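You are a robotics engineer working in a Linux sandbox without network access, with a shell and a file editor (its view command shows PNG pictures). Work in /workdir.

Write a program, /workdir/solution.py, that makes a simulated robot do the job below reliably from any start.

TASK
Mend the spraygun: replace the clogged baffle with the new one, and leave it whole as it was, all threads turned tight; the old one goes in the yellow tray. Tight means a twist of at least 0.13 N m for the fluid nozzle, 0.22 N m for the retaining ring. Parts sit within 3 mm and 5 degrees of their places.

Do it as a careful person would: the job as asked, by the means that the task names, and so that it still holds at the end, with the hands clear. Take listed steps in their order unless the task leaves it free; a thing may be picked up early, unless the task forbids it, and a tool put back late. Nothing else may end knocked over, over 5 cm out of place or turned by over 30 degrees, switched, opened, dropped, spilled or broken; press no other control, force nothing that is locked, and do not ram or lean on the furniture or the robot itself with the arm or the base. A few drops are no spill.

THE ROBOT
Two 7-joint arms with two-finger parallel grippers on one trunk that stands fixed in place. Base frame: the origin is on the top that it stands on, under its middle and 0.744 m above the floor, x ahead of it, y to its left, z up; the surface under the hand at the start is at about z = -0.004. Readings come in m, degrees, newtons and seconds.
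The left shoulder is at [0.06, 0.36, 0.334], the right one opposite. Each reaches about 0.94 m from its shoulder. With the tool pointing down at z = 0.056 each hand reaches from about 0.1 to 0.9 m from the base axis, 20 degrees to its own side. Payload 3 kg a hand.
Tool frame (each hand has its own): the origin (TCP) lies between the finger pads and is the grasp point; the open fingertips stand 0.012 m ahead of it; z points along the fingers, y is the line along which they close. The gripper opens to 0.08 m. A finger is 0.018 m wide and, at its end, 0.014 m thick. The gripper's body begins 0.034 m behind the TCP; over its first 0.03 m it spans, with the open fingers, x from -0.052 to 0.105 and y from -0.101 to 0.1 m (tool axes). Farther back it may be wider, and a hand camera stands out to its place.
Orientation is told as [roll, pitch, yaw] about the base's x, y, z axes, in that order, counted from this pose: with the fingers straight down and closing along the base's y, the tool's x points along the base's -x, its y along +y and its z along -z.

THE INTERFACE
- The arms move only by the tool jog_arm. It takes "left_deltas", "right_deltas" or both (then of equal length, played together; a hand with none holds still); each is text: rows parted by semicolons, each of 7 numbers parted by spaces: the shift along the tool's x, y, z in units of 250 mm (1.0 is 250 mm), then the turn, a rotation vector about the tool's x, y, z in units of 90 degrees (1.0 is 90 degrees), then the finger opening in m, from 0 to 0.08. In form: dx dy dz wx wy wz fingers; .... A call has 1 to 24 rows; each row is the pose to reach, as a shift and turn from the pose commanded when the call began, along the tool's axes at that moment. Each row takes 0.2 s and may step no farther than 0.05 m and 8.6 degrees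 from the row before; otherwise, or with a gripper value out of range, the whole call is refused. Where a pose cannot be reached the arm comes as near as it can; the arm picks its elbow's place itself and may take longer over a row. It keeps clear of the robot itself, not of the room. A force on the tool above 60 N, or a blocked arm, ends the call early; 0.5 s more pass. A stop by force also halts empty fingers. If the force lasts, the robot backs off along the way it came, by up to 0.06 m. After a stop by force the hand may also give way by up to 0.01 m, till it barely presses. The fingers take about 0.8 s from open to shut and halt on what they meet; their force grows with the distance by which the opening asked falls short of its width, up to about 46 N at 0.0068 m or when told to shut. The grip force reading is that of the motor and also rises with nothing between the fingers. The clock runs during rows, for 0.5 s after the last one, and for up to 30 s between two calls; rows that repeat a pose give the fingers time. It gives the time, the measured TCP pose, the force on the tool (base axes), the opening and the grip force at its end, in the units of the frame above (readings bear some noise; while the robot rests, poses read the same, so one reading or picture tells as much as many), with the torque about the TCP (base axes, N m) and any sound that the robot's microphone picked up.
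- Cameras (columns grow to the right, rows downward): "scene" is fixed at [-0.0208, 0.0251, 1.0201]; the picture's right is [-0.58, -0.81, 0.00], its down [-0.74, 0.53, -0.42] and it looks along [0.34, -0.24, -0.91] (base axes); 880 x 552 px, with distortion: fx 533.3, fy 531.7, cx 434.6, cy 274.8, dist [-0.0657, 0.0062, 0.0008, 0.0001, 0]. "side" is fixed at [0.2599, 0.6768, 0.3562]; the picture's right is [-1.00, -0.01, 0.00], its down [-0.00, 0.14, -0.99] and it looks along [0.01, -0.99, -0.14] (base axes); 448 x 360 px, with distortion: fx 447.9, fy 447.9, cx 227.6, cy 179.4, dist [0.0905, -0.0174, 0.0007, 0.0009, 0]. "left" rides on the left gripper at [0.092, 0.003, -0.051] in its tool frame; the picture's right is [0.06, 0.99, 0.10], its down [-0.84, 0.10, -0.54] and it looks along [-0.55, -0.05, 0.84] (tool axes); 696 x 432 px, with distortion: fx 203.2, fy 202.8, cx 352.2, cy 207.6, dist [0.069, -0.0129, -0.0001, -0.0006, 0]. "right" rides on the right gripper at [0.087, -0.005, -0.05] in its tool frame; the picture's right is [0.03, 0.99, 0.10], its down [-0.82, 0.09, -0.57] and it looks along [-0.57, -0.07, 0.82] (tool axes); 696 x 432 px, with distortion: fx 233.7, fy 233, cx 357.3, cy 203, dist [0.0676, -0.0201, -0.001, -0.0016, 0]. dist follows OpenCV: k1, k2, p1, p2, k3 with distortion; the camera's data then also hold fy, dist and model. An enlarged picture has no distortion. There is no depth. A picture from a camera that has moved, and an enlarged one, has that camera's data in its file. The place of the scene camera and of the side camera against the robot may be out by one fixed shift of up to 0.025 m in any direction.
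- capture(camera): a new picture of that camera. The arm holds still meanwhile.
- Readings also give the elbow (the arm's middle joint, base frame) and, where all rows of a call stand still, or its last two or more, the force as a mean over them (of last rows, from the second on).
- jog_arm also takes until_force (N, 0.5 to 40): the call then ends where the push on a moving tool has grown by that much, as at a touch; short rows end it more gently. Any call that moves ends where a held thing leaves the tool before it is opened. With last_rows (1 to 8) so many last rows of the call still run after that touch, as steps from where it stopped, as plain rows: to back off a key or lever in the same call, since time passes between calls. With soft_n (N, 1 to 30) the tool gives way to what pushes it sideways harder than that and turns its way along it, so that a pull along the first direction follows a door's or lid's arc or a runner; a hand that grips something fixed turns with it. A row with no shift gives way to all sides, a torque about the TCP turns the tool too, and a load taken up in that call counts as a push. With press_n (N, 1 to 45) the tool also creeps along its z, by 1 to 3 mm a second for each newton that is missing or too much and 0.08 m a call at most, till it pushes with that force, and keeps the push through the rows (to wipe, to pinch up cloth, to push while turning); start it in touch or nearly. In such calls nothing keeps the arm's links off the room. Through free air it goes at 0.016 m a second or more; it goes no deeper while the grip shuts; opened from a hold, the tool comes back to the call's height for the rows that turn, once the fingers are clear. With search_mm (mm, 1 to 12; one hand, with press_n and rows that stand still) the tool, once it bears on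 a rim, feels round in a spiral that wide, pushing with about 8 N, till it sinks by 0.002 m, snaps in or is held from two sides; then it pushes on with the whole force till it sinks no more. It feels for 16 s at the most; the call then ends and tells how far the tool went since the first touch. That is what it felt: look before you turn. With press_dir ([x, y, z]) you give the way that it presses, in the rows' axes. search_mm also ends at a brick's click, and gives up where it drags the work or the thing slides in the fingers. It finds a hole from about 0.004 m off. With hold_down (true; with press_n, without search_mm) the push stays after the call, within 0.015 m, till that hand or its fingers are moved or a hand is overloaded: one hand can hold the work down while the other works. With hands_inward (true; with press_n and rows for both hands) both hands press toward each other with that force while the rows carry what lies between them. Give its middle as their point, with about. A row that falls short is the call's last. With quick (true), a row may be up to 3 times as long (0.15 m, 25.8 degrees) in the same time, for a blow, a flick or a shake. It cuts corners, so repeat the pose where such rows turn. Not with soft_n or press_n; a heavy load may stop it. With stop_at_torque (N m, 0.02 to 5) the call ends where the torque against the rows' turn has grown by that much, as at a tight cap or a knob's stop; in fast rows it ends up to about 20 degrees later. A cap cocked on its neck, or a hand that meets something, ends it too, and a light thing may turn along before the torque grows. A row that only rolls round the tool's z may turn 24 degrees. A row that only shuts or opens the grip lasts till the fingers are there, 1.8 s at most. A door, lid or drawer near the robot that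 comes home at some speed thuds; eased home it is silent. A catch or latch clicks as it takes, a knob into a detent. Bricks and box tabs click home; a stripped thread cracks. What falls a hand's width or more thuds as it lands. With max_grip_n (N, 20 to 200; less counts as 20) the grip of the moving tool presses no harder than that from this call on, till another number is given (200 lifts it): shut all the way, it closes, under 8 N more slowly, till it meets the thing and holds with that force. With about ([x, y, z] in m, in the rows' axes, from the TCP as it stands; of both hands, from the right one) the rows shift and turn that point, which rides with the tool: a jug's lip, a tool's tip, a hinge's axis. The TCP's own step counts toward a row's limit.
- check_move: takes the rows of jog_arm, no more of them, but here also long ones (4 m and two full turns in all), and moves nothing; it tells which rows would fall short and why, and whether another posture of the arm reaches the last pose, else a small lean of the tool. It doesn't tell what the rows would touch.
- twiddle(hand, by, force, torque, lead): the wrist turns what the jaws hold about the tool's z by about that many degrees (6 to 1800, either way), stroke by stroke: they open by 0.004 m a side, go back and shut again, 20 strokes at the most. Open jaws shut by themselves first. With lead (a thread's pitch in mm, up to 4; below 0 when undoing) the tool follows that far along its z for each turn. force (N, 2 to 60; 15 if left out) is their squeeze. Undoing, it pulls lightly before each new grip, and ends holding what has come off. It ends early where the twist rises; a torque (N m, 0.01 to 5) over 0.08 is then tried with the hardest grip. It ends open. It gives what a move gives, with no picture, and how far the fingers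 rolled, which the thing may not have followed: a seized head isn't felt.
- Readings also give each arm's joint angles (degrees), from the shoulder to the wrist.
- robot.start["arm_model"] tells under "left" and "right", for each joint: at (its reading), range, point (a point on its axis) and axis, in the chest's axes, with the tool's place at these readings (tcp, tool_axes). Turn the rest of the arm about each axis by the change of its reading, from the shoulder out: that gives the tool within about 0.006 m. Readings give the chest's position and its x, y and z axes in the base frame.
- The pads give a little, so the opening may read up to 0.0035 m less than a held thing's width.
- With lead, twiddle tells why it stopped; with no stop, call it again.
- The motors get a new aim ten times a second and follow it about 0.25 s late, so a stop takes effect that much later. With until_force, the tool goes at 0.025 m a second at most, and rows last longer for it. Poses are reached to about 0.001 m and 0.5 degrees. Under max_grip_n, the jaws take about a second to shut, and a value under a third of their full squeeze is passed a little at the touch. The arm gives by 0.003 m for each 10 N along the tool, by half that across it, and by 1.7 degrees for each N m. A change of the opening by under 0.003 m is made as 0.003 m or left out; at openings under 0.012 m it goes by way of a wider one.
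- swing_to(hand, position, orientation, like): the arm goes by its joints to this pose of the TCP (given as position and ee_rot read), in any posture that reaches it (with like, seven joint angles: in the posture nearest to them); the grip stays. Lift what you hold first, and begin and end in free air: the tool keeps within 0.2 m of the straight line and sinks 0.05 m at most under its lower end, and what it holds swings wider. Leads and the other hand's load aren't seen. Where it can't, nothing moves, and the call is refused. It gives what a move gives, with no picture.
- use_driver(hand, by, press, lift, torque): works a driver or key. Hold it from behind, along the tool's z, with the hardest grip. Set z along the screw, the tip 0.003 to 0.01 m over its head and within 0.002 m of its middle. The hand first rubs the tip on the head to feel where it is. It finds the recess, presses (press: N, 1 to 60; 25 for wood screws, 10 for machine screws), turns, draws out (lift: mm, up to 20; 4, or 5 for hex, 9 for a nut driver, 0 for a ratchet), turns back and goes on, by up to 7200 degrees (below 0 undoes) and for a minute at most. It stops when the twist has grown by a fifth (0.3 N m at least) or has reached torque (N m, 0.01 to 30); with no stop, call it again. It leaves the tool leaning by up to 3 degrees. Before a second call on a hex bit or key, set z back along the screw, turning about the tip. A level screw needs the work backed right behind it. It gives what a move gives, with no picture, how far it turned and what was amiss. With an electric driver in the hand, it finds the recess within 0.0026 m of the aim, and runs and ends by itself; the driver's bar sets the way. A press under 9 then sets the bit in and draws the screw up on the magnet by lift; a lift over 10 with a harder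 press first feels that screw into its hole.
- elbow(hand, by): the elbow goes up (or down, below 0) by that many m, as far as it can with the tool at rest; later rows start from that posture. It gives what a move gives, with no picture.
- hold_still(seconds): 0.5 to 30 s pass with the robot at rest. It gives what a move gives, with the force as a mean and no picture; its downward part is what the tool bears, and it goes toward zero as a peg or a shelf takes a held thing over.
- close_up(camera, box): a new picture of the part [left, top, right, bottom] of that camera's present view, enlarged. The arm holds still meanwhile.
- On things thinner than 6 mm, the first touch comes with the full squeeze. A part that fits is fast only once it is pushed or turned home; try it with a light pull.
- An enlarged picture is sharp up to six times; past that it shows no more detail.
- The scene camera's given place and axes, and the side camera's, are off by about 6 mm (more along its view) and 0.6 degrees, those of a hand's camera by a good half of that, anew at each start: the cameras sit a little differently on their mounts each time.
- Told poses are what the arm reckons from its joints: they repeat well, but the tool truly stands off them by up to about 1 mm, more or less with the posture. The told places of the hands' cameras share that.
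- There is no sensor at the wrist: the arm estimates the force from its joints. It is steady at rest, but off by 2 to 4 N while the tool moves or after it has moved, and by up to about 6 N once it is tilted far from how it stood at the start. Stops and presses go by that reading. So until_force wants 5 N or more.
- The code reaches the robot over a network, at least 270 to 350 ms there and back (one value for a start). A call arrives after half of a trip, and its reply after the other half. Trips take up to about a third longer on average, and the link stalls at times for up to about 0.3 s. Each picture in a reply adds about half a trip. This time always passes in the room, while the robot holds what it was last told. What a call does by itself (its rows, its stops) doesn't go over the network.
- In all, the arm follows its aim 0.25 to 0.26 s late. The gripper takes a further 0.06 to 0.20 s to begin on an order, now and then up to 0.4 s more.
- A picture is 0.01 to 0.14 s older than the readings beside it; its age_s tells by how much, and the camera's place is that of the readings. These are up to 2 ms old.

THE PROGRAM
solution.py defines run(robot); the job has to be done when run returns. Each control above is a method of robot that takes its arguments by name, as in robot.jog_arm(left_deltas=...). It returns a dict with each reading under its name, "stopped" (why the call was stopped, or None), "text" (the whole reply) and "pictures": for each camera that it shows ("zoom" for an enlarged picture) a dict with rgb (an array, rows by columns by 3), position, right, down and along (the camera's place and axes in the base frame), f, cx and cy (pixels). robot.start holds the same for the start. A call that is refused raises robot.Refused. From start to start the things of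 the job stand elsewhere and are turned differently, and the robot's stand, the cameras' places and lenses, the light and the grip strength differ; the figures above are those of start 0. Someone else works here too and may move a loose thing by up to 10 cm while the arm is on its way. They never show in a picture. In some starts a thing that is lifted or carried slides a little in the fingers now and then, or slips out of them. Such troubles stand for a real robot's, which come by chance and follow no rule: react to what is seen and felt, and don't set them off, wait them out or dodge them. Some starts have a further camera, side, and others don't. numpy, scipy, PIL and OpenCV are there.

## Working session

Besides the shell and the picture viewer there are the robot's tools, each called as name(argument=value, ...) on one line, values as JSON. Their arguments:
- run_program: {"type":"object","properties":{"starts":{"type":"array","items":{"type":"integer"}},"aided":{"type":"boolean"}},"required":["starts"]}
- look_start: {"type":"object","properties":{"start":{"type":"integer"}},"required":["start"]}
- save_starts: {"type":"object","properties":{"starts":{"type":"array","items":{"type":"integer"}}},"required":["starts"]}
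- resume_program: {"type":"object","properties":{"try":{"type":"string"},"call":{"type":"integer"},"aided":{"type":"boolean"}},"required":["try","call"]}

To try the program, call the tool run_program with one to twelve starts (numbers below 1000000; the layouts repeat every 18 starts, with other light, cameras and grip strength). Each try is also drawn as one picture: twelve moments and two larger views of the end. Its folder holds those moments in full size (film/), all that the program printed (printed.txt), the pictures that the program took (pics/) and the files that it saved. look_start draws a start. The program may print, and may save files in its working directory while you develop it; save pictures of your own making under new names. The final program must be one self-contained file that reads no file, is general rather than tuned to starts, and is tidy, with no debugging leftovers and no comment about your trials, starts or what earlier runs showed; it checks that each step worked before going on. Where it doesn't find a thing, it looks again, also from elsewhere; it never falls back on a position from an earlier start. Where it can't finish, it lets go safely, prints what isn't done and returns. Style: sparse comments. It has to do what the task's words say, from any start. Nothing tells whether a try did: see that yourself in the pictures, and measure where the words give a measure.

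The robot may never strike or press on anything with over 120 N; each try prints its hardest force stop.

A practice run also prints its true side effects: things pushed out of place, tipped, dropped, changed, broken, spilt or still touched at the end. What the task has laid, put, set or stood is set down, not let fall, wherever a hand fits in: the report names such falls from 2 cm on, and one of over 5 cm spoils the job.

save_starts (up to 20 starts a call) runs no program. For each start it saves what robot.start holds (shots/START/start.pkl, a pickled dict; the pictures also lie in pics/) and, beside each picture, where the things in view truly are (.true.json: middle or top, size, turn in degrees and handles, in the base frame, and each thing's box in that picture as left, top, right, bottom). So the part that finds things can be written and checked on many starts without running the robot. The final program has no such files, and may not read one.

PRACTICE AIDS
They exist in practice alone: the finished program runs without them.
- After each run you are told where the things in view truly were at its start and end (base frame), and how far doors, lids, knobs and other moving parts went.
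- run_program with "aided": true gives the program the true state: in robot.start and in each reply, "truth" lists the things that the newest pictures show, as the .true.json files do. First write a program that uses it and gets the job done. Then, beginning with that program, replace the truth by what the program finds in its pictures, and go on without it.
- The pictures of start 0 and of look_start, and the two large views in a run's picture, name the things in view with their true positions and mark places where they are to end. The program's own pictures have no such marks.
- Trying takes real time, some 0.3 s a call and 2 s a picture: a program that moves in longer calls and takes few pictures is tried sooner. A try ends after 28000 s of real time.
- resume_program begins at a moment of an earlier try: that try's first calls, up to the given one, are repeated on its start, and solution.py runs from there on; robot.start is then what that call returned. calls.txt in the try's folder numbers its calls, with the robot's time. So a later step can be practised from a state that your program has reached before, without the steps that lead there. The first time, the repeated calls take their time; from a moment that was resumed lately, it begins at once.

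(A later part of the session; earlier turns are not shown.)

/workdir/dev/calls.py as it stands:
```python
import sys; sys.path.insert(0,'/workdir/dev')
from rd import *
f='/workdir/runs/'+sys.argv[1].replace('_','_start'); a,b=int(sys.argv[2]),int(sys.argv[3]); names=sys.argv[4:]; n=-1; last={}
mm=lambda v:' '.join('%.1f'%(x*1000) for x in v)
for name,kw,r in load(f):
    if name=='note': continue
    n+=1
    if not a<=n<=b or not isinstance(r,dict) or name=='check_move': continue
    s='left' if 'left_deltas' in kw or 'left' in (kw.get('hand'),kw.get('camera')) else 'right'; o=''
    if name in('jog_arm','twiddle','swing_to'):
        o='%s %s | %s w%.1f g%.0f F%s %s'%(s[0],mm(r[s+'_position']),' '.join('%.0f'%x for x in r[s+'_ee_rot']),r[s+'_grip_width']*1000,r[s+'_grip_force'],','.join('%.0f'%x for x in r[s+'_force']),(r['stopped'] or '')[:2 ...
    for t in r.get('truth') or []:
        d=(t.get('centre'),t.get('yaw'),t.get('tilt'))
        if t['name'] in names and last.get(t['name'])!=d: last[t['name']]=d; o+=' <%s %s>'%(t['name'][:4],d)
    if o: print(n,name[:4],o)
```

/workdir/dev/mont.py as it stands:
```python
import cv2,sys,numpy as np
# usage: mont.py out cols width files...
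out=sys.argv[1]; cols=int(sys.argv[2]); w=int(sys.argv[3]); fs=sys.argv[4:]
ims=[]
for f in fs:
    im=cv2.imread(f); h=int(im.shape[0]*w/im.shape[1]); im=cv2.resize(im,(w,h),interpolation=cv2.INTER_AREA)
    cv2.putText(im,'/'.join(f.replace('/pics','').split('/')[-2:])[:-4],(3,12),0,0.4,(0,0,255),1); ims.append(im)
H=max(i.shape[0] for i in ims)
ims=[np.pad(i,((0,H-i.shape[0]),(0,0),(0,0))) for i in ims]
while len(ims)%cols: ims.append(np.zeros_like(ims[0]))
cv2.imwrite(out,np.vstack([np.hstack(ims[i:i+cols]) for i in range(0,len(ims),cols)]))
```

run_program(starts=[162,163,164,165,166,167,168,169,170,171,172,173], aided=true)

```text
start 162: the program ran to its end; ended at 1275 s after 643 calls; force stops 0; side effects: gun ring on the floor; picture: runs/040_start162/film.png
truly, at the start (base frame, m): baffle middle [0.107, -0.232, 0.002], turned -63.0 degrees; air cap middle [0.299, 0.026, 0.159], turned -87.0 degrees; retaining ring middle [0.299, 0.026, 0.138], turned -87.0 degrees; yellow tray top [0.174, -0.162, 0.0], turned 98.0 degrees; leaflet middle [0.584, -0.147, 0.135], turned -100.0 degrees; cleaner tin middle [0.653, 0.422, 0.056], turned -46.0 degrees
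truly, at the end (base frame, m): baffle middle [0.107, -0.232, 0.002], turned -63.0 degrees; air cap middle [0.299, 0.026, 0.159], turned -90.0 degrees; retaining ring middle [4.389, -0.49, -0.724], turned 56.0 degrees; clogged baffle middle [0.299, 0.026, 0.139], turned -87.0 degrees; yellow tray top [0.174, -0.162, 0.0], turned 98.0 degrees; leaflet middle [0.584, -0.147, 0.135], turned -100.0 degrees
done: find the gun
done: find the new baffle
the retaining ring slipped out of the fingers; trying again
the retaining ring was not found; trying again
the retaining ring was not found; trying again
the retaining ring was not found; trying again
the retaining ring was not found; trying again
the retaining ring was not found; trying again
the retaining ring was not found; trying again
the retaining ring was not found; trying again
the retaining ring was not found; trying again
the retaining ring was not found; trying again
stopped: the retaining ring could not be brought to its place
not done: take the retaining ring off; take the air cap off; take the fluid nozzle out; put the clogged baffle in the tray; fit the new baffle; fit and tighten the fluid nozzle; fit the air cap; fit and tighten the retaining ring; see that the clogged baffle is in the tray

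start 163: the program ran to its end; ended at 1337 s after 594 calls; force stops 0; side effects: none; picture: runs/040_start163/film.png
truly, at the start (base frame, m): baffle middle [0.157, -0.158, 0.006], turned 72.0 degrees; air cap middle [0.116, 0.044, 0.18], turned -51.0 degrees; retaining ring middle [0.116, 0.044, 0.156], turned -51.0 degrees; yellow tray top [0.305, -0.237, 0.004], turned -52.0 degrees; leaflet middle [0.497, 0.028, 0.134], turned -65.0 degrees
truly, at the end (base frame, m): baffle middle [0.157, -0.16, 0.006], turned 72.0 degrees; air cap middle [0.344, -0.096, 0.017], turned -32.0 degrees; fluid nozzle middle [0.314, -0.247, 0.023], turned 135.0 degrees; retaining ring middle [0.296, 0.032, 0.013], turned 165.0 degrees; clogged baffle middle [0.315, -0.246, 0.009], turned -53.0 degrees; yellow tray top [0.305, -0.237, 0.004], turned -52.0 degrees; cleaner tin middle [0.127, 0.592, 0.067], turned 3.0 degrees
done: find the gun
done: find the new baffle
done: take the retaining ring off
done: take the air cap off
done: take the fluid nozzle out
done: put the clogged baffle in the tray
the fluid nozzle slipped out of the fingers; trying again
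the fluid nozzle slipped out of the fingers; trying again
the fluid nozzle has been moved; trying again
the fingers met something on their way down; trying again
the fluid nozzle slipped out of the fingers; trying again
the fingers met something on their way down; trying again
the fluid nozzle has been moved; trying again
the fluid nozzle was not found; trying again
the fluid nozzle was not found; trying again
stopped: the fluid nozzle could not be brought to its place
not done: fit the new baffle; fit and tighten the fluid nozzle; fit the air cap; fit and tighten the retaining ring; see that the clogged baffle is in the tray

start 164: the program ran to its end; ended at 1257 s after 479 calls; force stops 0; side effects: none; picture: runs/040_start164/film.png
truly, at the start (base frame, m): baffle middle [0.309, -0.017, -0.001], turned -147.0 degrees; air cap middle [0.266, -0.05, 0.157], turned -86.0 degrees; retaining ring middle [0.266, -0.05, 0.136], turned -86.0 degrees; yellow tray top [0.132, -0.123, -0.002], turned -18.0 degrees; leaflet middle [0.578, -0.272, 0.134], turned -75.0 degrees; cleaner tin middle [0.59, 0.316, 0.06], turned -50.0 degrees
truly, at the end (base frame, m): baffle middle [0.266, -0.049, 0.136], turned -88.0 degrees; air cap middle [0.266, -0.049, 0.157], turned -86.0 degrees; retaining ring middle [0.266, -0.05, 0.136], turned -131.0 degrees; clogged baffle middle [0.134, -0.122, 0.003], turned -53.0 degrees; yellow tray top [0.132, -0.123, -0.002], turned -18.0 degrees
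done: find the gun
done: find the new baffle
done: take the retaining ring off
done: take the air cap off
the fluid nozzle slipped out of the fingers; trying again
done: take the fluid nozzle out
done: put the clogged baffle in the tray
the new baffle slipped out of the fingers; trying again
the new baffle slipped out of the fingers; trying again
done: fit the new baffle
done: fit and tighten the fluid nozzle
the air cap slipped out of the fingers; trying again
done: fit the air cap
done: fit and tighten the retaining ring
done: see that the clogged baffle is in the tray

start 165: the program ran to its end; ended at 627 s after 212 calls; force stops 0; side effects: gun baffle old was dropped, not set down; picture: runs/040_start165/film.png
truly, at the start (base frame, m): baffle middle [0.077, -0.154, 0.003], turned 100.0 degrees; air cap middle [0.258, 0.016, 0.162], turned -92.0 degrees; retaining ring middle [0.258, 0.016, 0.141], turned -92.0 degrees; yellow tray top [0.257, -0.326, 0.002], turned -84.0 degrees; leaflet middle [0.534, -0.023, 0.121], turned -106.0 degrees; yellow tray middle [0.257, -0.326, 0.01], turned -84.0 degrees
truly, at the end (base frame, m): baffle middle [0.077, -0.154, 0.003], turned 100.0 degrees; air cap middle [0.372, 0.068, 0.014], turned -17.0 degrees; fluid nozzle middle [0.374, 0.175, 0.018], turned -61.0 degrees; retaining ring middle [0.405, 0.276, 0.01], turned 133.0 degrees; clogged baffle middle [0.275, -0.127, 0.006], turned -125.0 degrees; yellow tray top [0.257, -0.326, 0.002], turned -84.0 degrees
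done: find the gun
done: find the new baffle
done: take the retaining ring off
the air cap slipped out of the fingers; trying again
done: take the air cap off
done: take the fluid nozzle out
the clogged baffle slipped out of the fingers; trying again
no good grip was found on the clogged baffle; trying again
no good grip was found on the clogged baffle; trying again
no good grip was found on the clogged baffle; trying again
no good grip was found on the clogged baffle; trying again
no good grip was found on the clogged baffle; trying again
no good grip was found on the clogged baffle; trying again
no good grip was found on the clogged baffle; trying again
no good grip was found on the clogged baffle; trying again
stopped: the clogged baffle could not be brought to its place
not done: put the clogged baffle in the tray; fit the new baffle; fit and tighten the fluid nozzle; fit the air cap; fit and tighten the retaining ring; see that the clogged baffle is in the tray

start 166: the program ran to its end; ended at 1595 s after 618 calls; force stops 0; side effects: none; picture: runs/040_start166/film.png
truly, at the start (base frame, m): baffle middle [0.345, -0.158, -0.004], turned 55.0 degrees; air cap middle [0.192, -0.081, 0.163], turned -50.0 degrees; retaining ring middle [0.192, -0.081, 0.141], turned -50.0 degrees; yellow tray top [0.463, -0.295, -0.006], turned -40.0 degrees; leaflet middle [0.486, 0.066, 0.129], turned -44.0 degrees; yellow tray middle [0.463, -0.295, 0.002], turned -40.0 degrees
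truly, at the end (base frame, m): baffle middle [0.193, -0.081, 0.141], turned 66.0 degrees; air cap middle [0.193, -0.081, 0.163], turned 130.0 degrees; retaining ring middle [0.192, -0.081, 0.141], turned -73.0 degrees; clogged baffle middle [0.464, -0.292, -0.001], turned -117.0 degrees; yellow tray top [0.463, -0.295, -0.006], turned -40.0 degrees; cleaner tin middle [0.219, 0.492, 0.057], turned -43.0 degrees
done: find the gun
done: find the new baffle
done: take the retaining ring off
done: take the air cap off
the fluid nozzle slipped out of the fingers; trying again
the fluid nozzle did not go into its place; trying again
the fluid nozzle did not go into its place; trying again
done: take the fluid nozzle out
done: put the clogged baffle in the tray
done: fit the new baffle
done: fit and tighten the fluid nozzle
the air cap slipped out of the fingers; trying again
no good grip was found on the air cap; trying again
the air cap slipped out of the fingers; trying again
no good grip was found on the air cap; trying again
done: fit the air cap
done: fit and tighten the retaining ring
done: see that the clogged baffle is in the tray

start 167: the program ran to its end; ended at 1456 s after 552 calls; force stops 0; side effects: none; picture: runs/040_start167/film.png
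truly, at the start (base frame, m): baffle middle [0.257, -0.075, 0.0], turned 80.0 degrees; air cap middle [0.297, -0.081, 0.158], turned -87.0 degrees; retaining ring middle [0.297, -0.081, 0.137], turned -87.0 degrees; yellow tray top [0.276, -0.318, -0.001], turned -124.0 degrees; leaflet middle [0.503, -0.167, 0.137], turned -84.0 degrees
truly, at the end (base frame, m): baffle middle [0.297, -0.081, 0.138], turned 127.0 degrees; air cap middle [0.297, -0.081, 0.158], turned -86.0 degrees; retaining ring middle [0.297, -0.081, 0.137], turned 88.0 degrees; clogged baffle middle [0.278, -0.324, 0.004], turned 108.0 degrees; yellow tray top [0.276, -0.318, -0.001], turned -124.0 degrees
done: find the gun
done: find the new baffle
done: take the retaining ring off
done: take the air cap off
the new baffle has turned in the fingers; trying again
done: take the fluid nozzle out
done: put the clogged baffle in the tray
done: fit the new baffle
done: fit and tighten the fluid nozzle
the air cap slipped out of the fingers; trying again
done: fit the air cap
the retaining ring slipped out of the fingers; trying again
the place for the retaining ring has changed; trying again
the retaining ring slipped out of the fingers; trying again
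done: fit and tighten the retaining ring
done: see that the clogged baffle is in the tray

start 168: the program ran to its end; ended at 1127 s after 428 calls; force stops 0; side effects: none; picture: runs/040_start168/film.png
truly, at the start (base frame, m): baffle middle [0.217, -0.031, -0.003], turned 50.0 degrees; air cap middle [0.161, -0.031, 0.17], turned 130.0 degrees; retaining ring middle [0.161, -0.031, 0.147], turned 130.0 degrees; yellow tray top [0.156, 0.22, -0.004], turned -50.0 degrees
truly, at the end (base frame, m): baffle middle [0.161, -0.031, 0.148], turned -55.0 degrees; air cap middle [0.161, -0.031, 0.17], turned 131.0 degrees; retaining ring middle [0.161, -0.031, 0.147], turned 92.0 degrees; clogged baffle middle [0.159, 0.217, 0.001], turned 20.0 degrees; yellow tray top [0.156, 0.221, -0.004], turned -51.0 degrees
done: find the gun
done: find the new baffle
done: take the retaining ring off
done: take the air cap off
done: take the fluid nozzle out
the clogged baffle slipped out of the fingers; trying again
done: put the clogged baffle in the tray
done: fit the new baffle
done: fit and tighten the fluid nozzle
done: fit the air cap
done: fit and tighten the retaining ring
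done: see that the clogged baffle is in the tray

start 169: the program ran to its end; ended at 1079 s after 384 calls; force stops 0; side effects: none; picture: runs/040_start169/film.png
truly, at the start (base frame, m): baffle middle [0.164, -0.258, 0.002], turned -6.0 degrees; air cap middle [0.249, -0.012, 0.176], turned -86.0 degrees; retaining ring middle [0.249, -0.012, 0.153], turned -86.0 degrees; yellow tray top [0.054, -0.161, 0.0], turned -164.0 degrees; leaflet middle [0.536, -0.016, 0.13], turned -76.0 degrees
truly, at the end (base frame, m): baffle middle [0.249, -0.013, 0.153], turned -179.0 degrees; air cap middle [0.441, 0.404, 0.011], turned -68.0 degrees; fluid nozzle middle [0.249, -0.012, 0.165], turned 153.0 degrees; retaining ring middle [0.141, 0.136, 0.009], turned 15.0 degrees; clogged baffle middle [0.055, -0.165, 0.006], turned -100.0 degrees; yellow tray top [0.054, -0.161, 0.0], turned -164.0 degrees
done: find the gun
done: find the new baffle
the retaining ring slipped out of the fingers; trying again
done: take the retaining ring off
done: take the air cap off
done: take the fluid nozzle out
done: put the clogged baffle in the tray
the new baffle slipped out of the fingers; trying again
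done: fit the new baffle
done: fit and tighten the fluid nozzle
the air cap slipped out of the fingers; trying again
no good grip was found on the air cap; trying again
no good grip was found on the air cap; trying again
no good grip was found on the air cap; trying again
no good grip was found on the air cap; trying again
no good grip was found on the air cap; trying again
no good grip was found on the air cap; trying again
no good grip was found on the air cap; trying again
no good grip was found on the air cap; trying again
stopped: the air cap could not be brought to its place
not done: fit the air cap; fit and tighten the retaining ring; see that the clogged baffle is in the tray

start 170: the program ran to its end; ended at 1308 s after 518 calls; force stops 0; side effects: none; picture: runs/040_start170/film.png
truly, at the start (base frame, m): baffle middle [0.289, -0.394, -0.002], turned -169.0 degrees; air cap middle [0.291, -0.095, 0.17], turned -90.0 degrees; retaining ring middle [0.291, -0.095, 0.147], turned -90.0 degrees; yellow tray top [0.114, -0.161, -0.004], turned 5.0 degrees; leaflet middle [0.477, -0.216, 0.123], turned -84.0 degrees
truly, at the end (base frame, m): baffle middle [0.291, -0.094, 0.147], turned -8.0 degrees; air cap middle [0.291, -0.094, 0.17], turned -90.0 degrees; fluid nozzle middle [0.291, -0.095, 0.159], turned 171.0 degrees; retaining ring middle [0.291, -0.095, 0.147], turned -133.0 degrees; clogged baffle middle [0.116, -0.16, 0.002], turned -75.0 degrees; yellow tray top [0.114, -0.161, -0.004], turned 5.0 degrees
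done: find the gun
done: find the new baffle
done: take the retaining ring off
done: take the air cap off
done: take the fluid nozzle out
done: put the clogged baffle in the tray
done: fit the new baffle
the fluid nozzle slipped out of the fingers; trying again
the fluid nozzle slipped out of the fingers; trying again
no good grip was found on the fluid nozzle; trying again
the fluid nozzle slipped out of the fingers; trying again
done: fit and tighten the fluid nozzle
done: fit the air cap
done: fit and tighten the retaining ring
done: see that the clogged baffle is in the tray

start 171: the program ran to its end; ended at 676 s after 219 calls; force stops 0; side effects: none; picture: runs/040_start171/film.png
truly, at the start (base frame, m): baffle middle [0.133, -0.043, -0.005], turned -151.0 degrees; air cap middle [0.199, 0.091, 0.155], turned -91.0 degrees; retaining ring middle [0.199, 0.091, 0.134], turned -91.0 degrees; yellow tray top [0.077, -0.167, -0.006], turned 23.0 degrees; leaflet middle [0.393, -0.173, 0.117], turned -84.0 degrees; cleaner tin middle [0.541, 0.517, 0.055], turned -99.0 degrees
truly, at the end (base frame, m): baffle middle [0.104, 0.028, -0.005], turned -151.0 degrees; air cap middle [0.316, 0.127, 0.006], turned -151.0 degrees; fluid nozzle middle [0.313, 0.253, 0.01], turned -116.0 degrees; retaining ring middle [0.396, 0.175, 0.002], turned 75.0 degrees; clogged baffle middle [0.08, -0.173, -0.001], turned -92.0 degrees; yellow tray top [0.077, -0.167, -0.006], turned 23.0 degrees
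done: find the gun
done: find the new baffle
done: take the retaining ring off
done: take the air cap off
done: take the fluid nozzle out
done: put the clogged baffle in the tray
no good grip was found on the new baffle; trying again
no good grip was found on the new baffle; trying again
no good grip was found on the new baffle; trying again
no good grip was found on the new baffle; trying again
no good grip was found on the new baffle; trying again
no good grip was found on the new baffle; trying again
no good grip was found on the new baffle; trying again
no good grip was found on the new baffle; trying again
no good grip was found on the new baffle; trying again
stopped: the new baffle could not be brought to its place
not done: fit the new baffle; fit and tighten the fluid nozzle; fit the air cap; fit and tighten the retaining ring; see that the clogged baffle is in the tray

start 172: the program ran to its end; ended at 1439 s after 551 calls; force stops 0; side effects: none; picture: runs/040_start172/film.png
truly, at the start (base frame, m): baffle middle [0.179, -0.077, -0.002], turned -51.0 degrees; air cap middle [0.078, -0.092, 0.16], turned 85.0 degrees; retaining ring middle [0.078, -0.092, 0.138], turned 85.0 degrees; yellow tray top [0.184, 0.132, -0.004], turned -58.0 degrees
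truly, at the end (base frame, m): baffle middle [0.078, -0.092, 0.139], turned 37.0 degrees; air cap middle [0.323, -0.119, 0.008], turned 70.0 degrees; fluid nozzle middle [0.098, -0.281, 0.002], turned 43.0 degrees; retaining ring middle [0.347, -0.032, 0.005], turned -125.0 degrees; clogged baffle middle [0.181, 0.133, 0.002], turned 55.0 degrees; yellow tray top [0.184, 0.132, -0.004], turned -58.0 degrees
done: find the gun
done: find the new baffle
done: take the retaining ring off
done: take the air cap off
the fluid nozzle slipped out of the fingers; trying again
the fluid nozzle has been moved; trying again
no good grip was found on the fluid nozzle; trying again
done: take the fluid nozzle out
done: put the clogged baffle in the tray
no good grip was found on the new baffle; trying again
done: fit the new baffle
the fluid nozzle was not found; trying again
no good grip was found on the fluid nozzle; trying again
no good grip was found on the fluid nozzle; trying again
no good grip was found on the fluid nozzle; trying again
no good grip was found on the fluid nozzle; trying again
no good grip was found on the fluid nozzle; trying again
no good grip was found on the fluid nozzle; trying again
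no good grip was found on the fluid nozzle; trying again
no good grip was found on the fluid nozzle; trying again
stopped: the fluid nozzle could not be brought to its place
not done: fit and tighten the fluid nozzle; fit the air cap; fit and tighten the retaining ring; see that the clogged baffle is in the tray

start 173: the program ran to its end; ended at 978 s after 378 calls; force stops 0; side effects: none; picture: runs/040_start173/film.png
truly, at the start (base frame, m): baffle middle [0.406, 0.048, -0.003], turned -52.0 degrees; air cap middle [0.378, -0.164, 0.172], turned 92.0 degrees; retaining ring middle [0.378, -0.164, 0.149], turned 92.0 degrees; yellow tray top [0.481, 0.145, -0.004], turned 170.0 degrees
truly, at the end (base frame, m): baffle middle [0.378, -0.164, 0.149], turned 168.0 degrees; air cap middle [0.379, -0.165, 0.172], turned 92.0 degrees; fluid nozzle middle [0.378, -0.164, 0.161], turned 58.0 degrees; retaining ring middle [0.378, -0.164, 0.149], turned -42.0 degrees; clogged baffle middle [0.482, 0.147, 0.001], turned 107.0 degrees; yellow tray top [0.481, 0.145, -0.004], turned 170.0 degrees
done: find the gun
done: find the new baffle
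REFUSED jog_arm the rows must be a list of 1 to 24 entries
the rows must be a list of 1 to 24 entries; trying again
done: take the retaining ring off
done: take the air cap off
done: take the fluid nozzle out
done: put the clogged baffle in the tray
done: fit the new baffle
done: fit and tighten the fluid nozzle
done: fit the air cap
done: fit and tighten the retaining ring
done: see that the clogged baffle is in the tray
```

```bash
cd /workdir && python3 - <<'E'
import cv2,numpy as np
ims=[]
for n in (163,165,169,171,172,162):
    im=cv2.imread(f'runs/040_start{n}/film.png')[600:1000,:640].copy(); cv2.putText(im,str(n),(5,25),0,0.9,(255,255,255),2); ims.append(im)
cv2.imwrite('/tmp/a.png',np.vstack([np.hstack(ims[i:i+2]) for i in (0,2,4)]))
E
python3 dev/calls.py 040_172 330 460 "fluid nozzle" | grep "<flui" | cut -c1-200; grep -n "##" runs/040_start172/debug.txt | sed -n 5,16p
```

```text
345 capt  <flui ([0.098, -0.281, 0.002], 43.0, 94)>
65:[164] ## the fluid nozzle slipped out of the fingers; trying again
107:[253] ## the fluid nozzle has been moved; trying again
114:[270] ## no good grip was found on the fluid nozzle; trying again
116:[272] ## done: take the fluid nozzle out
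130:[303] ## done: put the clogged baffle in the tray
138:[317] ## no good grip was found on the new baffle; trying again
168:[389] ## done: fit the new baffle
211:[479] ## the fluid nozzle was not found; trying again
242:[537] ## no good grip was found on the fluid nozzle; trying again
245:[541] ## no good grip was found on the fluid nozzle; trying again
248:[542] ## no good grip was found on the fluid nozzle; trying again
251:[543] ## no good grip was found on the fluid nozzle; trying again
```

View /tmp/a.png

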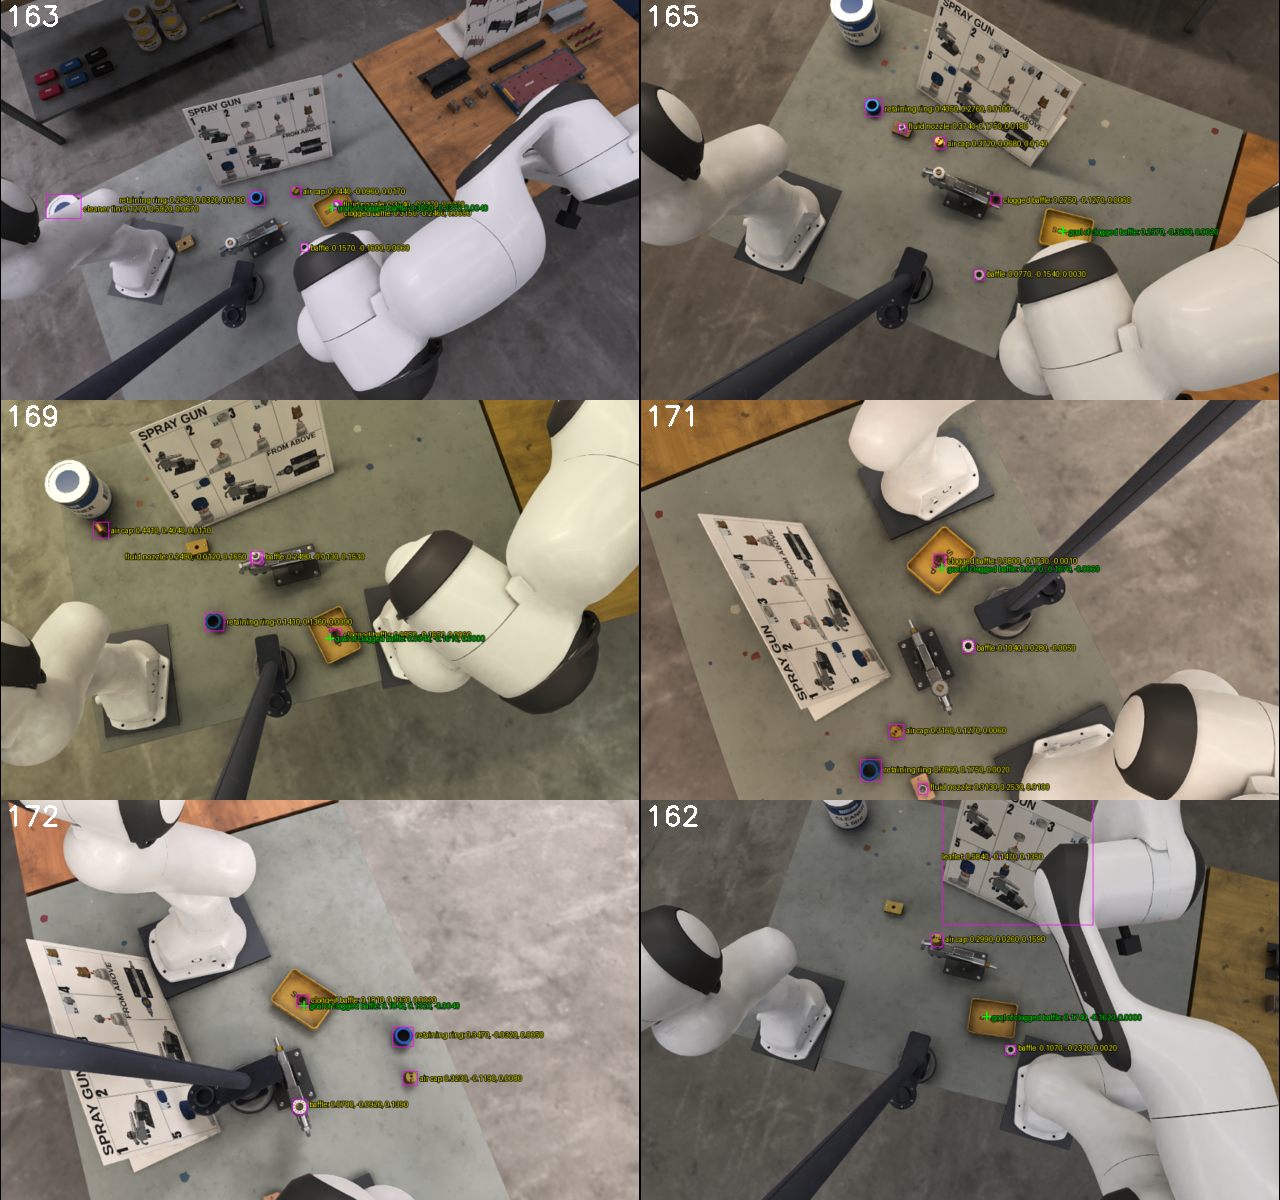

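```bash
cd /workdir; sed -n '/done: put the clogged/,$p' runs/040_start163/debug.txt | cut -c1-150 | grep -v "look_in_hand\|find_tray" | awk '!/sup 0\.[01]/' | sed 's/ s 1\.[0-9]* / /; s/ n [0-9]* t .*//' | head -75
```

```text
[177] ## done: put the clogged baffle in the tray
[180] sight_loose nozzle sup 0.34 o [ 157.2 -158.9    2.6] d [ 0.6 -0.7  0.1] lean 0.3 yaw 8.8 rng 0.15
[184] reach_for fluid nozzle left 0 0.0 [ 157.3 -158.8   27.7 -150.     0. ] [ 58.6  21.7  19.5 131.5 -15.2  28.6 -59.9] t 1.1
[185] sight_loose nozzle sup 0.38 o [ 156.9 -158.9    2.6] d [ 0.3 -0.7  0.1] lean 0.3 yaw 13.6 rng 0.15
[189] shut left w 18.2 31.3 [ 156.6 -158.5   27.7]
[191] sight_in_hand nozzle sup 0.55 o [ 0.2  0.2 24.9] d [ 0.1  0.2 -0.1] lean 0.4 yaw 24.2 rng 0.11
[193] carry InRest 6 [ 303.2 -238.    31.4 -120.     0.2]
[194] sight_loose baffle sup 0.76 o [ 303.1 -238.4    4.6] d [-0.2 -0.4 -0.1] lean 1.0 yaw 8.4 rng 0.16
[195] sight_in_hand nozzle sup 0.51 o [ 0.  -0.  24.5] d [-0.1 -0.1 -0.6] lean 0.4 yaw 24.4 rng 0.11
[202] INJECTED DROP [ 303.5 -237.7   36.4]
[203] ## the fluid nozzle slipped out of the fingers; trying again
[206] sight_loose nozzle sup 0.54 o [ 303.6 -238.     6.6] d [0.4 0.3 0.2] lean 0.3 yaw 7.4 rng 0.15
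[209] reach_for fluid nozzle left 5 0.0 [ 303.9 -237.5   32.4 -120.   -10. ] [ 48.1  34.   18.4 111.7  -3.6  29.9 -54.2] t 1.5
[210] sight_loose nozzle sup 0.57 o [ 303.6 -237.9    6.6] d [0.5 0.5 0.2] lean 0.6 yaw 6.3 rng 0.15
[216] shut left w 18.2 31.0 [ 304.1 -237.1   32.1]
[218] sight_in_hand nozzle sup 0.56 o [ 3.8  0.  25.1] d [0.3 0.  0. ] lean -9.8 yaw -7.4 rng 0.11
[220] carry InRest 5 [ 303.6 -237.6   31.9 -120.    -9.8]
[221] sight_loose baffle sup 0.69 o [ 303.6 -238.5    4.7] d [ 0.4 -0.3 -0.1] lean 0.5 yaw 8.5 rng 0.16
[222] sight_in_hand nozzle sup 0.55 o [ 3.1  0.3 25.4] d [-0.6  0.2  0.2] lean -10.0 yaw -7.4 rng 0.11
[224] INJECTED DROP [ 306.7 -232.8   83.7]
[225] ## the fluid nozzle slipped out of the fingers; trying again
[228] sight_loose nozzle sup 0.35 o [ 303.6 -245.2    7.1] d [-0.  -6.6  0.7] lean 52.8 yaw -129.6 rng 0.20
[231] reach_for fluid nozzle left 147 0.004 [ 297.8 -259.    24.7 -112.9   -4. ] [ 55.8  37.7  13.4 103.6  -8.2  36.9 -39.9]
[232] sight_loose nozzle sup 0.23 o [ 305.3 -246.2    7.2] d [ 1.6 -7.7  0.7] lean 53.1 yaw -126.7 rng 0.15
[232] ## the fluid nozzle has been moved; trying again
[234] sight_loose nozzle sup 0.26 o [ 305.2 -246.2    7.2] d [ 1.6 -7.6  0.7] lean 53.2 yaw -125.7 rng 0.15
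[238] sight_loose nozzle sup 0.24 o [ 159.4 -148.6    3.1] d [2.8 9.6 0.6] lean 52.7 yaw -43.5 rng 0.21
[239] sight_loose nozzle sup 0.33 o [ 163.6 -147.8    3.2] d [ 7.  10.4  0.7] lean 53.2 yaw -110.1 rng 0.70
[240] sight_loose nozzle sup 0.24 o [ 351.  -293.6   16.1] d [45.1  6.4 -0.1] lean 94.8 yaw 83.7 rng 1.11
[243] sight_loose nozzle sup 0.36 o [ 166.2 -149.7   23.6] d [ 9.6  8.4 21.1] lean 133.7 yaw 53.4 rng 0.15
[248] reach_for fluid nozzle left 25 0.0 [ 156.2 -163.6   16.3   54.3   10. ] [ 82.1  21.3  -2.1 135.   25.7  18.5 110.3] t 1.6
[249] sight_loose nozzle sup 0.27 o [ 153.3 -165.8   23.7] d [-3.3 -7.6 21.2] lean 133.7 yaw -132.8 rng 0.15
[252] feel left TOUCH [ 0.1 -0.1  7. ] [-1.   0.2  0.6]
[254] feel left TOUCH [ 0.6 -0.5  6.7] [ 1.  -0.9  3.1]
[255] ## the fingers met something on their way down; trying again
[258] sight_loose nozzle sup 0.23 o [ 170.1 -148.5    3.2] d [13.5  9.7  0.7] lean 53.3 yaw -140.3 rng 0.16
[263] sight_loose nozzle sup 0.22 o [278.7  10.3   3.1] d [-5.2  6.3 -9. ] lean 52.8 yaw 54.7 rng 1.12
[277] sight_loose nozzle sup 0.38 o [ 285.  -282.2   27.6] d [11.1 -6.2 11.5] lean 133.2 yaw -134.4 rng 0.91
[280] sight_loose nozzle sup 0.21 o [278.9   3.7  12.1] d [1.  3.7 0. ] lean 95.1 yaw 141.3 rng 0.70
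[281] sight_loose nozzle sup 0.33 o [232.5 -71.8   8.7] d [ 14.5 -27.8  -8.9] lean 53.0 yaw 109.0 rng 0.67
[282] sight_loose nozzle sup 0.27 o [300.9 250.4   3.2] d [18.9  6.4 -9. ] lean 52.9 yaw -126.7 rng 1.19
[284] sight_loose nozzle sup 0.24 o [ -65.  -289.2   25.8] d [39.1 -1.2 11.5] lean 133.2 yaw 49.6 rng 1.04
[289] sight_loose nozzle sup 0.34 o [ 299.1 -252.6    7.3] d [23.6 19.8 -8.8] lean 53.5 yaw -119.2 rng 0.14
[296] shut left w 0.0 27.4 [ 294.6 -267.5   24.6]
[297] INJECTED DROP [ 303.  -259.7   83.5]
[298] ## the fluid nozzle slipped out of the fingers; trying again
[301] sight_loose nozzle sup 0.31 o [ 320.3 -241.6    7.2] d [16.7 -3.1  0.8] lean 53.2 yaw -146.5 rng 0.18
[305] sight_loose nozzle sup 0.22 o [ 158.  -170.8    3.3] d [  1.4 -12.6   0.8] lean 53.7 yaw 15.5 rng 0.26
[306] sight_loose nozzle sup 0.34 o [ 164.5 -148.3    3.2] d [7.9 9.9 0.7] lean 53.3 yaw -109.4 rng 0.70
[310] sight_loose nozzle sup 0.35 o [ 165.1 -151.1   23.6] d [ 8.5  7.1 21.1] lean 133.2 yaw 67.9 rng 0.15
[314] reach_for fluid nozzle left 129 0.0 [ 158.7 -167.7   15.  -291.2    0. ] [  64.9   23.9   13.5  129.5  -11.6   27.6 -203.5]
[315] sight_loose nozzle sup 0.38 o [ 157.8 -170.3   23.5] d [  1.2 -12.1  21. ] lean 133.0 yaw -104.8 rng 0.15
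[318] feel left TOUCH [ 0.3 -0.3  8.7] [-1.6 -0.2 -1.1]
[320] feel left TOUCH [ 0.7 -1.1  8.4] [-0.3  1.5  1.6]
[321] ## the fingers met something on their way down; trying again
[324] sight_loose nozzle sup 0.37 o [ 157.5 -170.9   23.7] d [  0.9 -12.7  21.2] lean 133.5 yaw -93.3 rng 0.15
[333] reach_for fluid nozzle right 126 0.0 [ 161.4 -153.1   17.3   77.5   20. ] [ 90.   -5.  -25.3 169.8 -11.4  35.1  -2. ] t 2.1
[334] sight_loose nozzle sup 0.24 o [ 161.4 -144.2    3.1] d [ 4.8 14.   0.6] lean 52.5 yaw -101.2 rng 0.15
[334] ## the fluid nozzle has been moved; trying again
[336] sight_loose nozzle sup 0.30 o [ 156.2 -162.7    2.6] d [-0.4 -4.5  0.1] lean 0.4 yaw 2.3 rng 0.14
[340] sight_loose nozzle sup 0.34 o [ 337.8 -233.7   16. ] d [34.1  4.8  9.6] lean 94.7 yaw 108.0 rng 0.24
[342] sight_loose nozzle sup 0.20 o [274.3 -61.9  12. ] d [-19.7  -5.9  -0.1] lean 94.6 yaw 122.3 rng 1.11
[345] sight_loose nozzle sup 0.21 o [ 297.9 -257.6   16.1] d [ -5.8 -19.1   9.7] lean 95.1 yaw -66.1 rng 0.16
[356] sight_loose nozzle sup 0.29 o [ 335.5 -234.9   16.1] d [31.9  3.6  9.7] lean 95.0 yaw 75.3 rng 1.10
[357] sight_loose nozzle sup 0.32 o [ 316.8 -254.9    7.2] d [30.9 17.1 -8.9] lean 53.1 yaw -175.7 rng 0.89
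[358] sight_loose nozzle sup 0.31 o [ 329.9 -232.1   16.1] d [26.3  6.5  9.6] lean 94.9 yaw 45.4 rng 0.56
[361] sight_loose nozzle sup 0.31 o [231.8 -71.9   8.7] d [ 11.8 -27.9  -9. ] lean 52.8 yaw 110.6 rng 0.67
[363] sight_loose nozzle sup 0.26 o [300.7 250.4   3.2] d [18.7  6.4 -9. ] lean 52.9 yaw -127.6 rng 1.19
[368] sight_loose nozzle sup 0.26 o [ 323.6 -247.8    7.2] d [19.9 -9.3  0.8] lean 53.1 yaw -145.0 rng 0.16
[369] sight_loose nozzle sup 0.23 o [ 323.6 -247.5    7.2] d [20.  -8.9  0.8] lean 53.2 yaw -153.6 rng 0.16
[370] sight_loose nozzle sup 0.20 o [ 325.1 -246.1    7.2] d [21.5 -7.5  0.8] lean 53.1 yaw -158.4 rng 0.16
[378] sight_loose nozzle sup 0.28 o [150.4  41.3  17.8] d [-7.5  5.3  0.1] lean 95.4 yaw 179.9 rng 1.10
[381] sight_loose nozzle sup 0.23 o [179.2  27.4  29.1] d [ 23.2 -14.6  11.5] lean 133.2 yaw -47.4 rng 0.65
[382] sight_loose nozzle sup 0.31 o [312.   34.2   3.2] d [26.1 28.2 -8.9] lean 53.1 yaw -167.8 rng 1.13
[383] sight_loose nozzle sup 0.31 o [295.9  31.8  23.6] d [-4.   9.8 11.5] lean 133.2 yaw 67.6 rng 0.58
```

```bash
cd /workdir && sed -n '100,140p' runs/040_start172/debug.txt | cut -c1-150 | grep -v "look_in_hand\|find_tray" | sed 's/ s 1\.[0-9]* / /; s/ n [0-9]* t .*//'; python3 dev/calls.py 040_172 160 345 "fluid nozzle" | grep "<flui" | cut -c1-150
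```

```text
[238] sight_loose nozzle sup 0.40 o [  91.1 -267.6   13.8] d [24.2 -1.6  0.1] lean 95.3 yaw -177.6 rng 0.52
[239] sight_loose nozzle sup 0.33 o [56.4 12.9  7.4] d [-22.5  -1.1   0. ] lean 95.1 yaw 131.5 rng 0.60
[240] sight_loose nozzle sup 0.25 o [240.2 -38.8  -6.3] d [ -6.7 -24.8  -8.4] lean 52.8 yaw 48.3 rng 0.59
[245] sight_loose nozzle sup 0.33 o [  89.3 -262.2   13.7] d [ 3.4 16.8  0.1] lean 95.4 yaw -179.6 rng 0.25
[248] sight_loose nozzle sup 0.37 o [187.1 -71.2  13.1] d [ 8.9  6.5 19.8] lean 134.1 yaw 26.2 rng 0.14
[252] reach_for fluid nozzle left 42 0.0 [ 171.3  -77.3    5.7 -159.     0. ] [ 56.8  16.2  16.5 145.6 -13.7  19.6 -73.3] t 2.9
[253] sight_loose nozzle sup 0.32 o [187.7 -74.2  12.8] d [ 9.4  3.5 19.5] lean 132.4 yaw 43.8 rng 0.14
[253] ## the fluid nozzle has been moved; trying again
[255] sight_loose nozzle sup 0.35 o [187.2 -74.2  12.9] d [ 9.   3.5 19.6] lean 132.9 yaw 45.1 rng 0.14
[261] shut left w 24.8 38.5 [175.3 -86.4   5.8]
[264] carry Lying 171 [ 324.4 -220.6    5.7 -105.     0. ]
[268] feel left TOUCH [ 0.1 -0.2  8.1] [-0.1 -0.2  1.9]
[268] lower Lying True off [ 0.1 -0.2  0.1] [ 324.4 -220.6    5.7 -105.     0. ]
[270] fetch fluid nozzle t 1.0
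[270] ## no good grip was found on the fluid nozzle; trying again
[272] sight_loose nozzle sup 0.34 o [ 324.1 -204.6   13. ] d [16.4 10.6 10.8] lean 133.1 yaw 92.9 rng 0.14
[272] ## done: take the fluid nozzle out
[275] sight_on_gun baffle sup 0.66 o [ 79.4 -91.6 135.2] d [ 0.8 -0.7  0.5] lean 0.7 yaw 100.2 rng 0.15
[283] reach_for clogged baffle right 60 0.0 [ 79.3 -91.3 150.3 105.   10. ] [ 41.3 -51.3  52.7 166.6  37.3  66.9 -47.5] t 1.1
[284] sight_on_gun baffle sup 0.73 o [ 78.7 -90.9 134.8] d [0.1 0.1 0.1] lean 0.5 yaw 100.5 rng 0.16
[288] shut right w 25.2 22.5 [ 78.4 -90.3 149.8]
[290] sight_in_hand baffle sup 0.58 o [-3.3 -0.3 15.9] d [-1.4 -0.3  1.2] lean 9.0 yaw -175.0 rng 0.11
[293] carry InTray 5 [181.9 134.3  10.7  75.    8.3]
[295] sight_in_hand baffle sup 0.59 o [-3.1 -0.1 15.7] d [-1.1  0.1  0.7] lean 8.8 yaw -174.9 rng 0.11
[300] feel right TOUCH [0.2 0.7 9. ] [ 1.4  1.3 -0.8]
[300] lower InTray True off [0.2 0.7 1. ] [182.  134.2  10.7  75.    8.2]
[303] sight_loose baffle sup 0.72 o [181.4 134.2  -4.5] d [-0.7 -0.5  0. ] lean 0.5 yaw 10.2 rng 0.16
[303] ## done: put the clogged baffle in the tray
[306] sight_loose baffle sup 0.06 o [155.6 -78.    4.4] d [-22.7  -0.3  12.9] lean 90.0 yaw 91.1 rng 0.16
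[310] sight_loose baffle sup 0.29 o [-64.5  42.1  -8.6] d [ 5.5  6.1 -0. ] lean 0.5 yaw 17.9 rng 0.38
[311] sight_loose baffle sup 0.23 o [-49.9 -22.1   4.2] d [ 44.1 -34.1  12.8] lean 89.4 yaw 107.4 rng 0.34
[312] sight_loose baffle sup 0.15 o [  44.1 -173.     4.4] d [ 14.1 -19.   12.9] lean 90.0 yaw 95.9 rng 1.11
[316] sight_loose baffle sup 0.22 o [-89.2  39.2   4.4] d [-24.7  -2.9  12.9] lean 89.7 yaw -93.3 rng 0.25
[317] sight_loose baffle sup 0.38 o [-100.    32.3    4.4] d [-30.   -3.7  13. ] lean 90.6 yaw -111.9 rng 0.25
[317] fetch new baffle
[317] ## no good grip was found on the new baffle; trying again
[323] travel FAILED left [ -83.1   75.5  126.5 -105.   -20. ] model t 2.6
[327] sight_loose baffle sup 0.16 o [-103.5   22.4    4.4] d [ -8.9 -10.2  13. ] lean 90.2 yaw -134.9 rng 0.20
160 jog_ r 79.4 -91.6 233.5 | 0 0 -125 w17.0 g38 F0,1,-0  <flui ([0.079, -0.092, 0.223], -79.0, 0)>
163 jog_ r 178.1 -81.9 107.5 | 0 -1 146 w54.8 g0 F2,0,0  <flui ([0.098, -0.281, 0.002], 43.0, 94)>
```

```bash
cd /workdir/runs && python3 ../dev/mont.py /tmp/a.png 5 260 040_start163/fit/{0180,0206,0228,0232,0243,0281,0289,0368,0383,0277}* 040_start172/fit/{0238,0245,0248,0272,0317}*
```

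```text
(no output)
```

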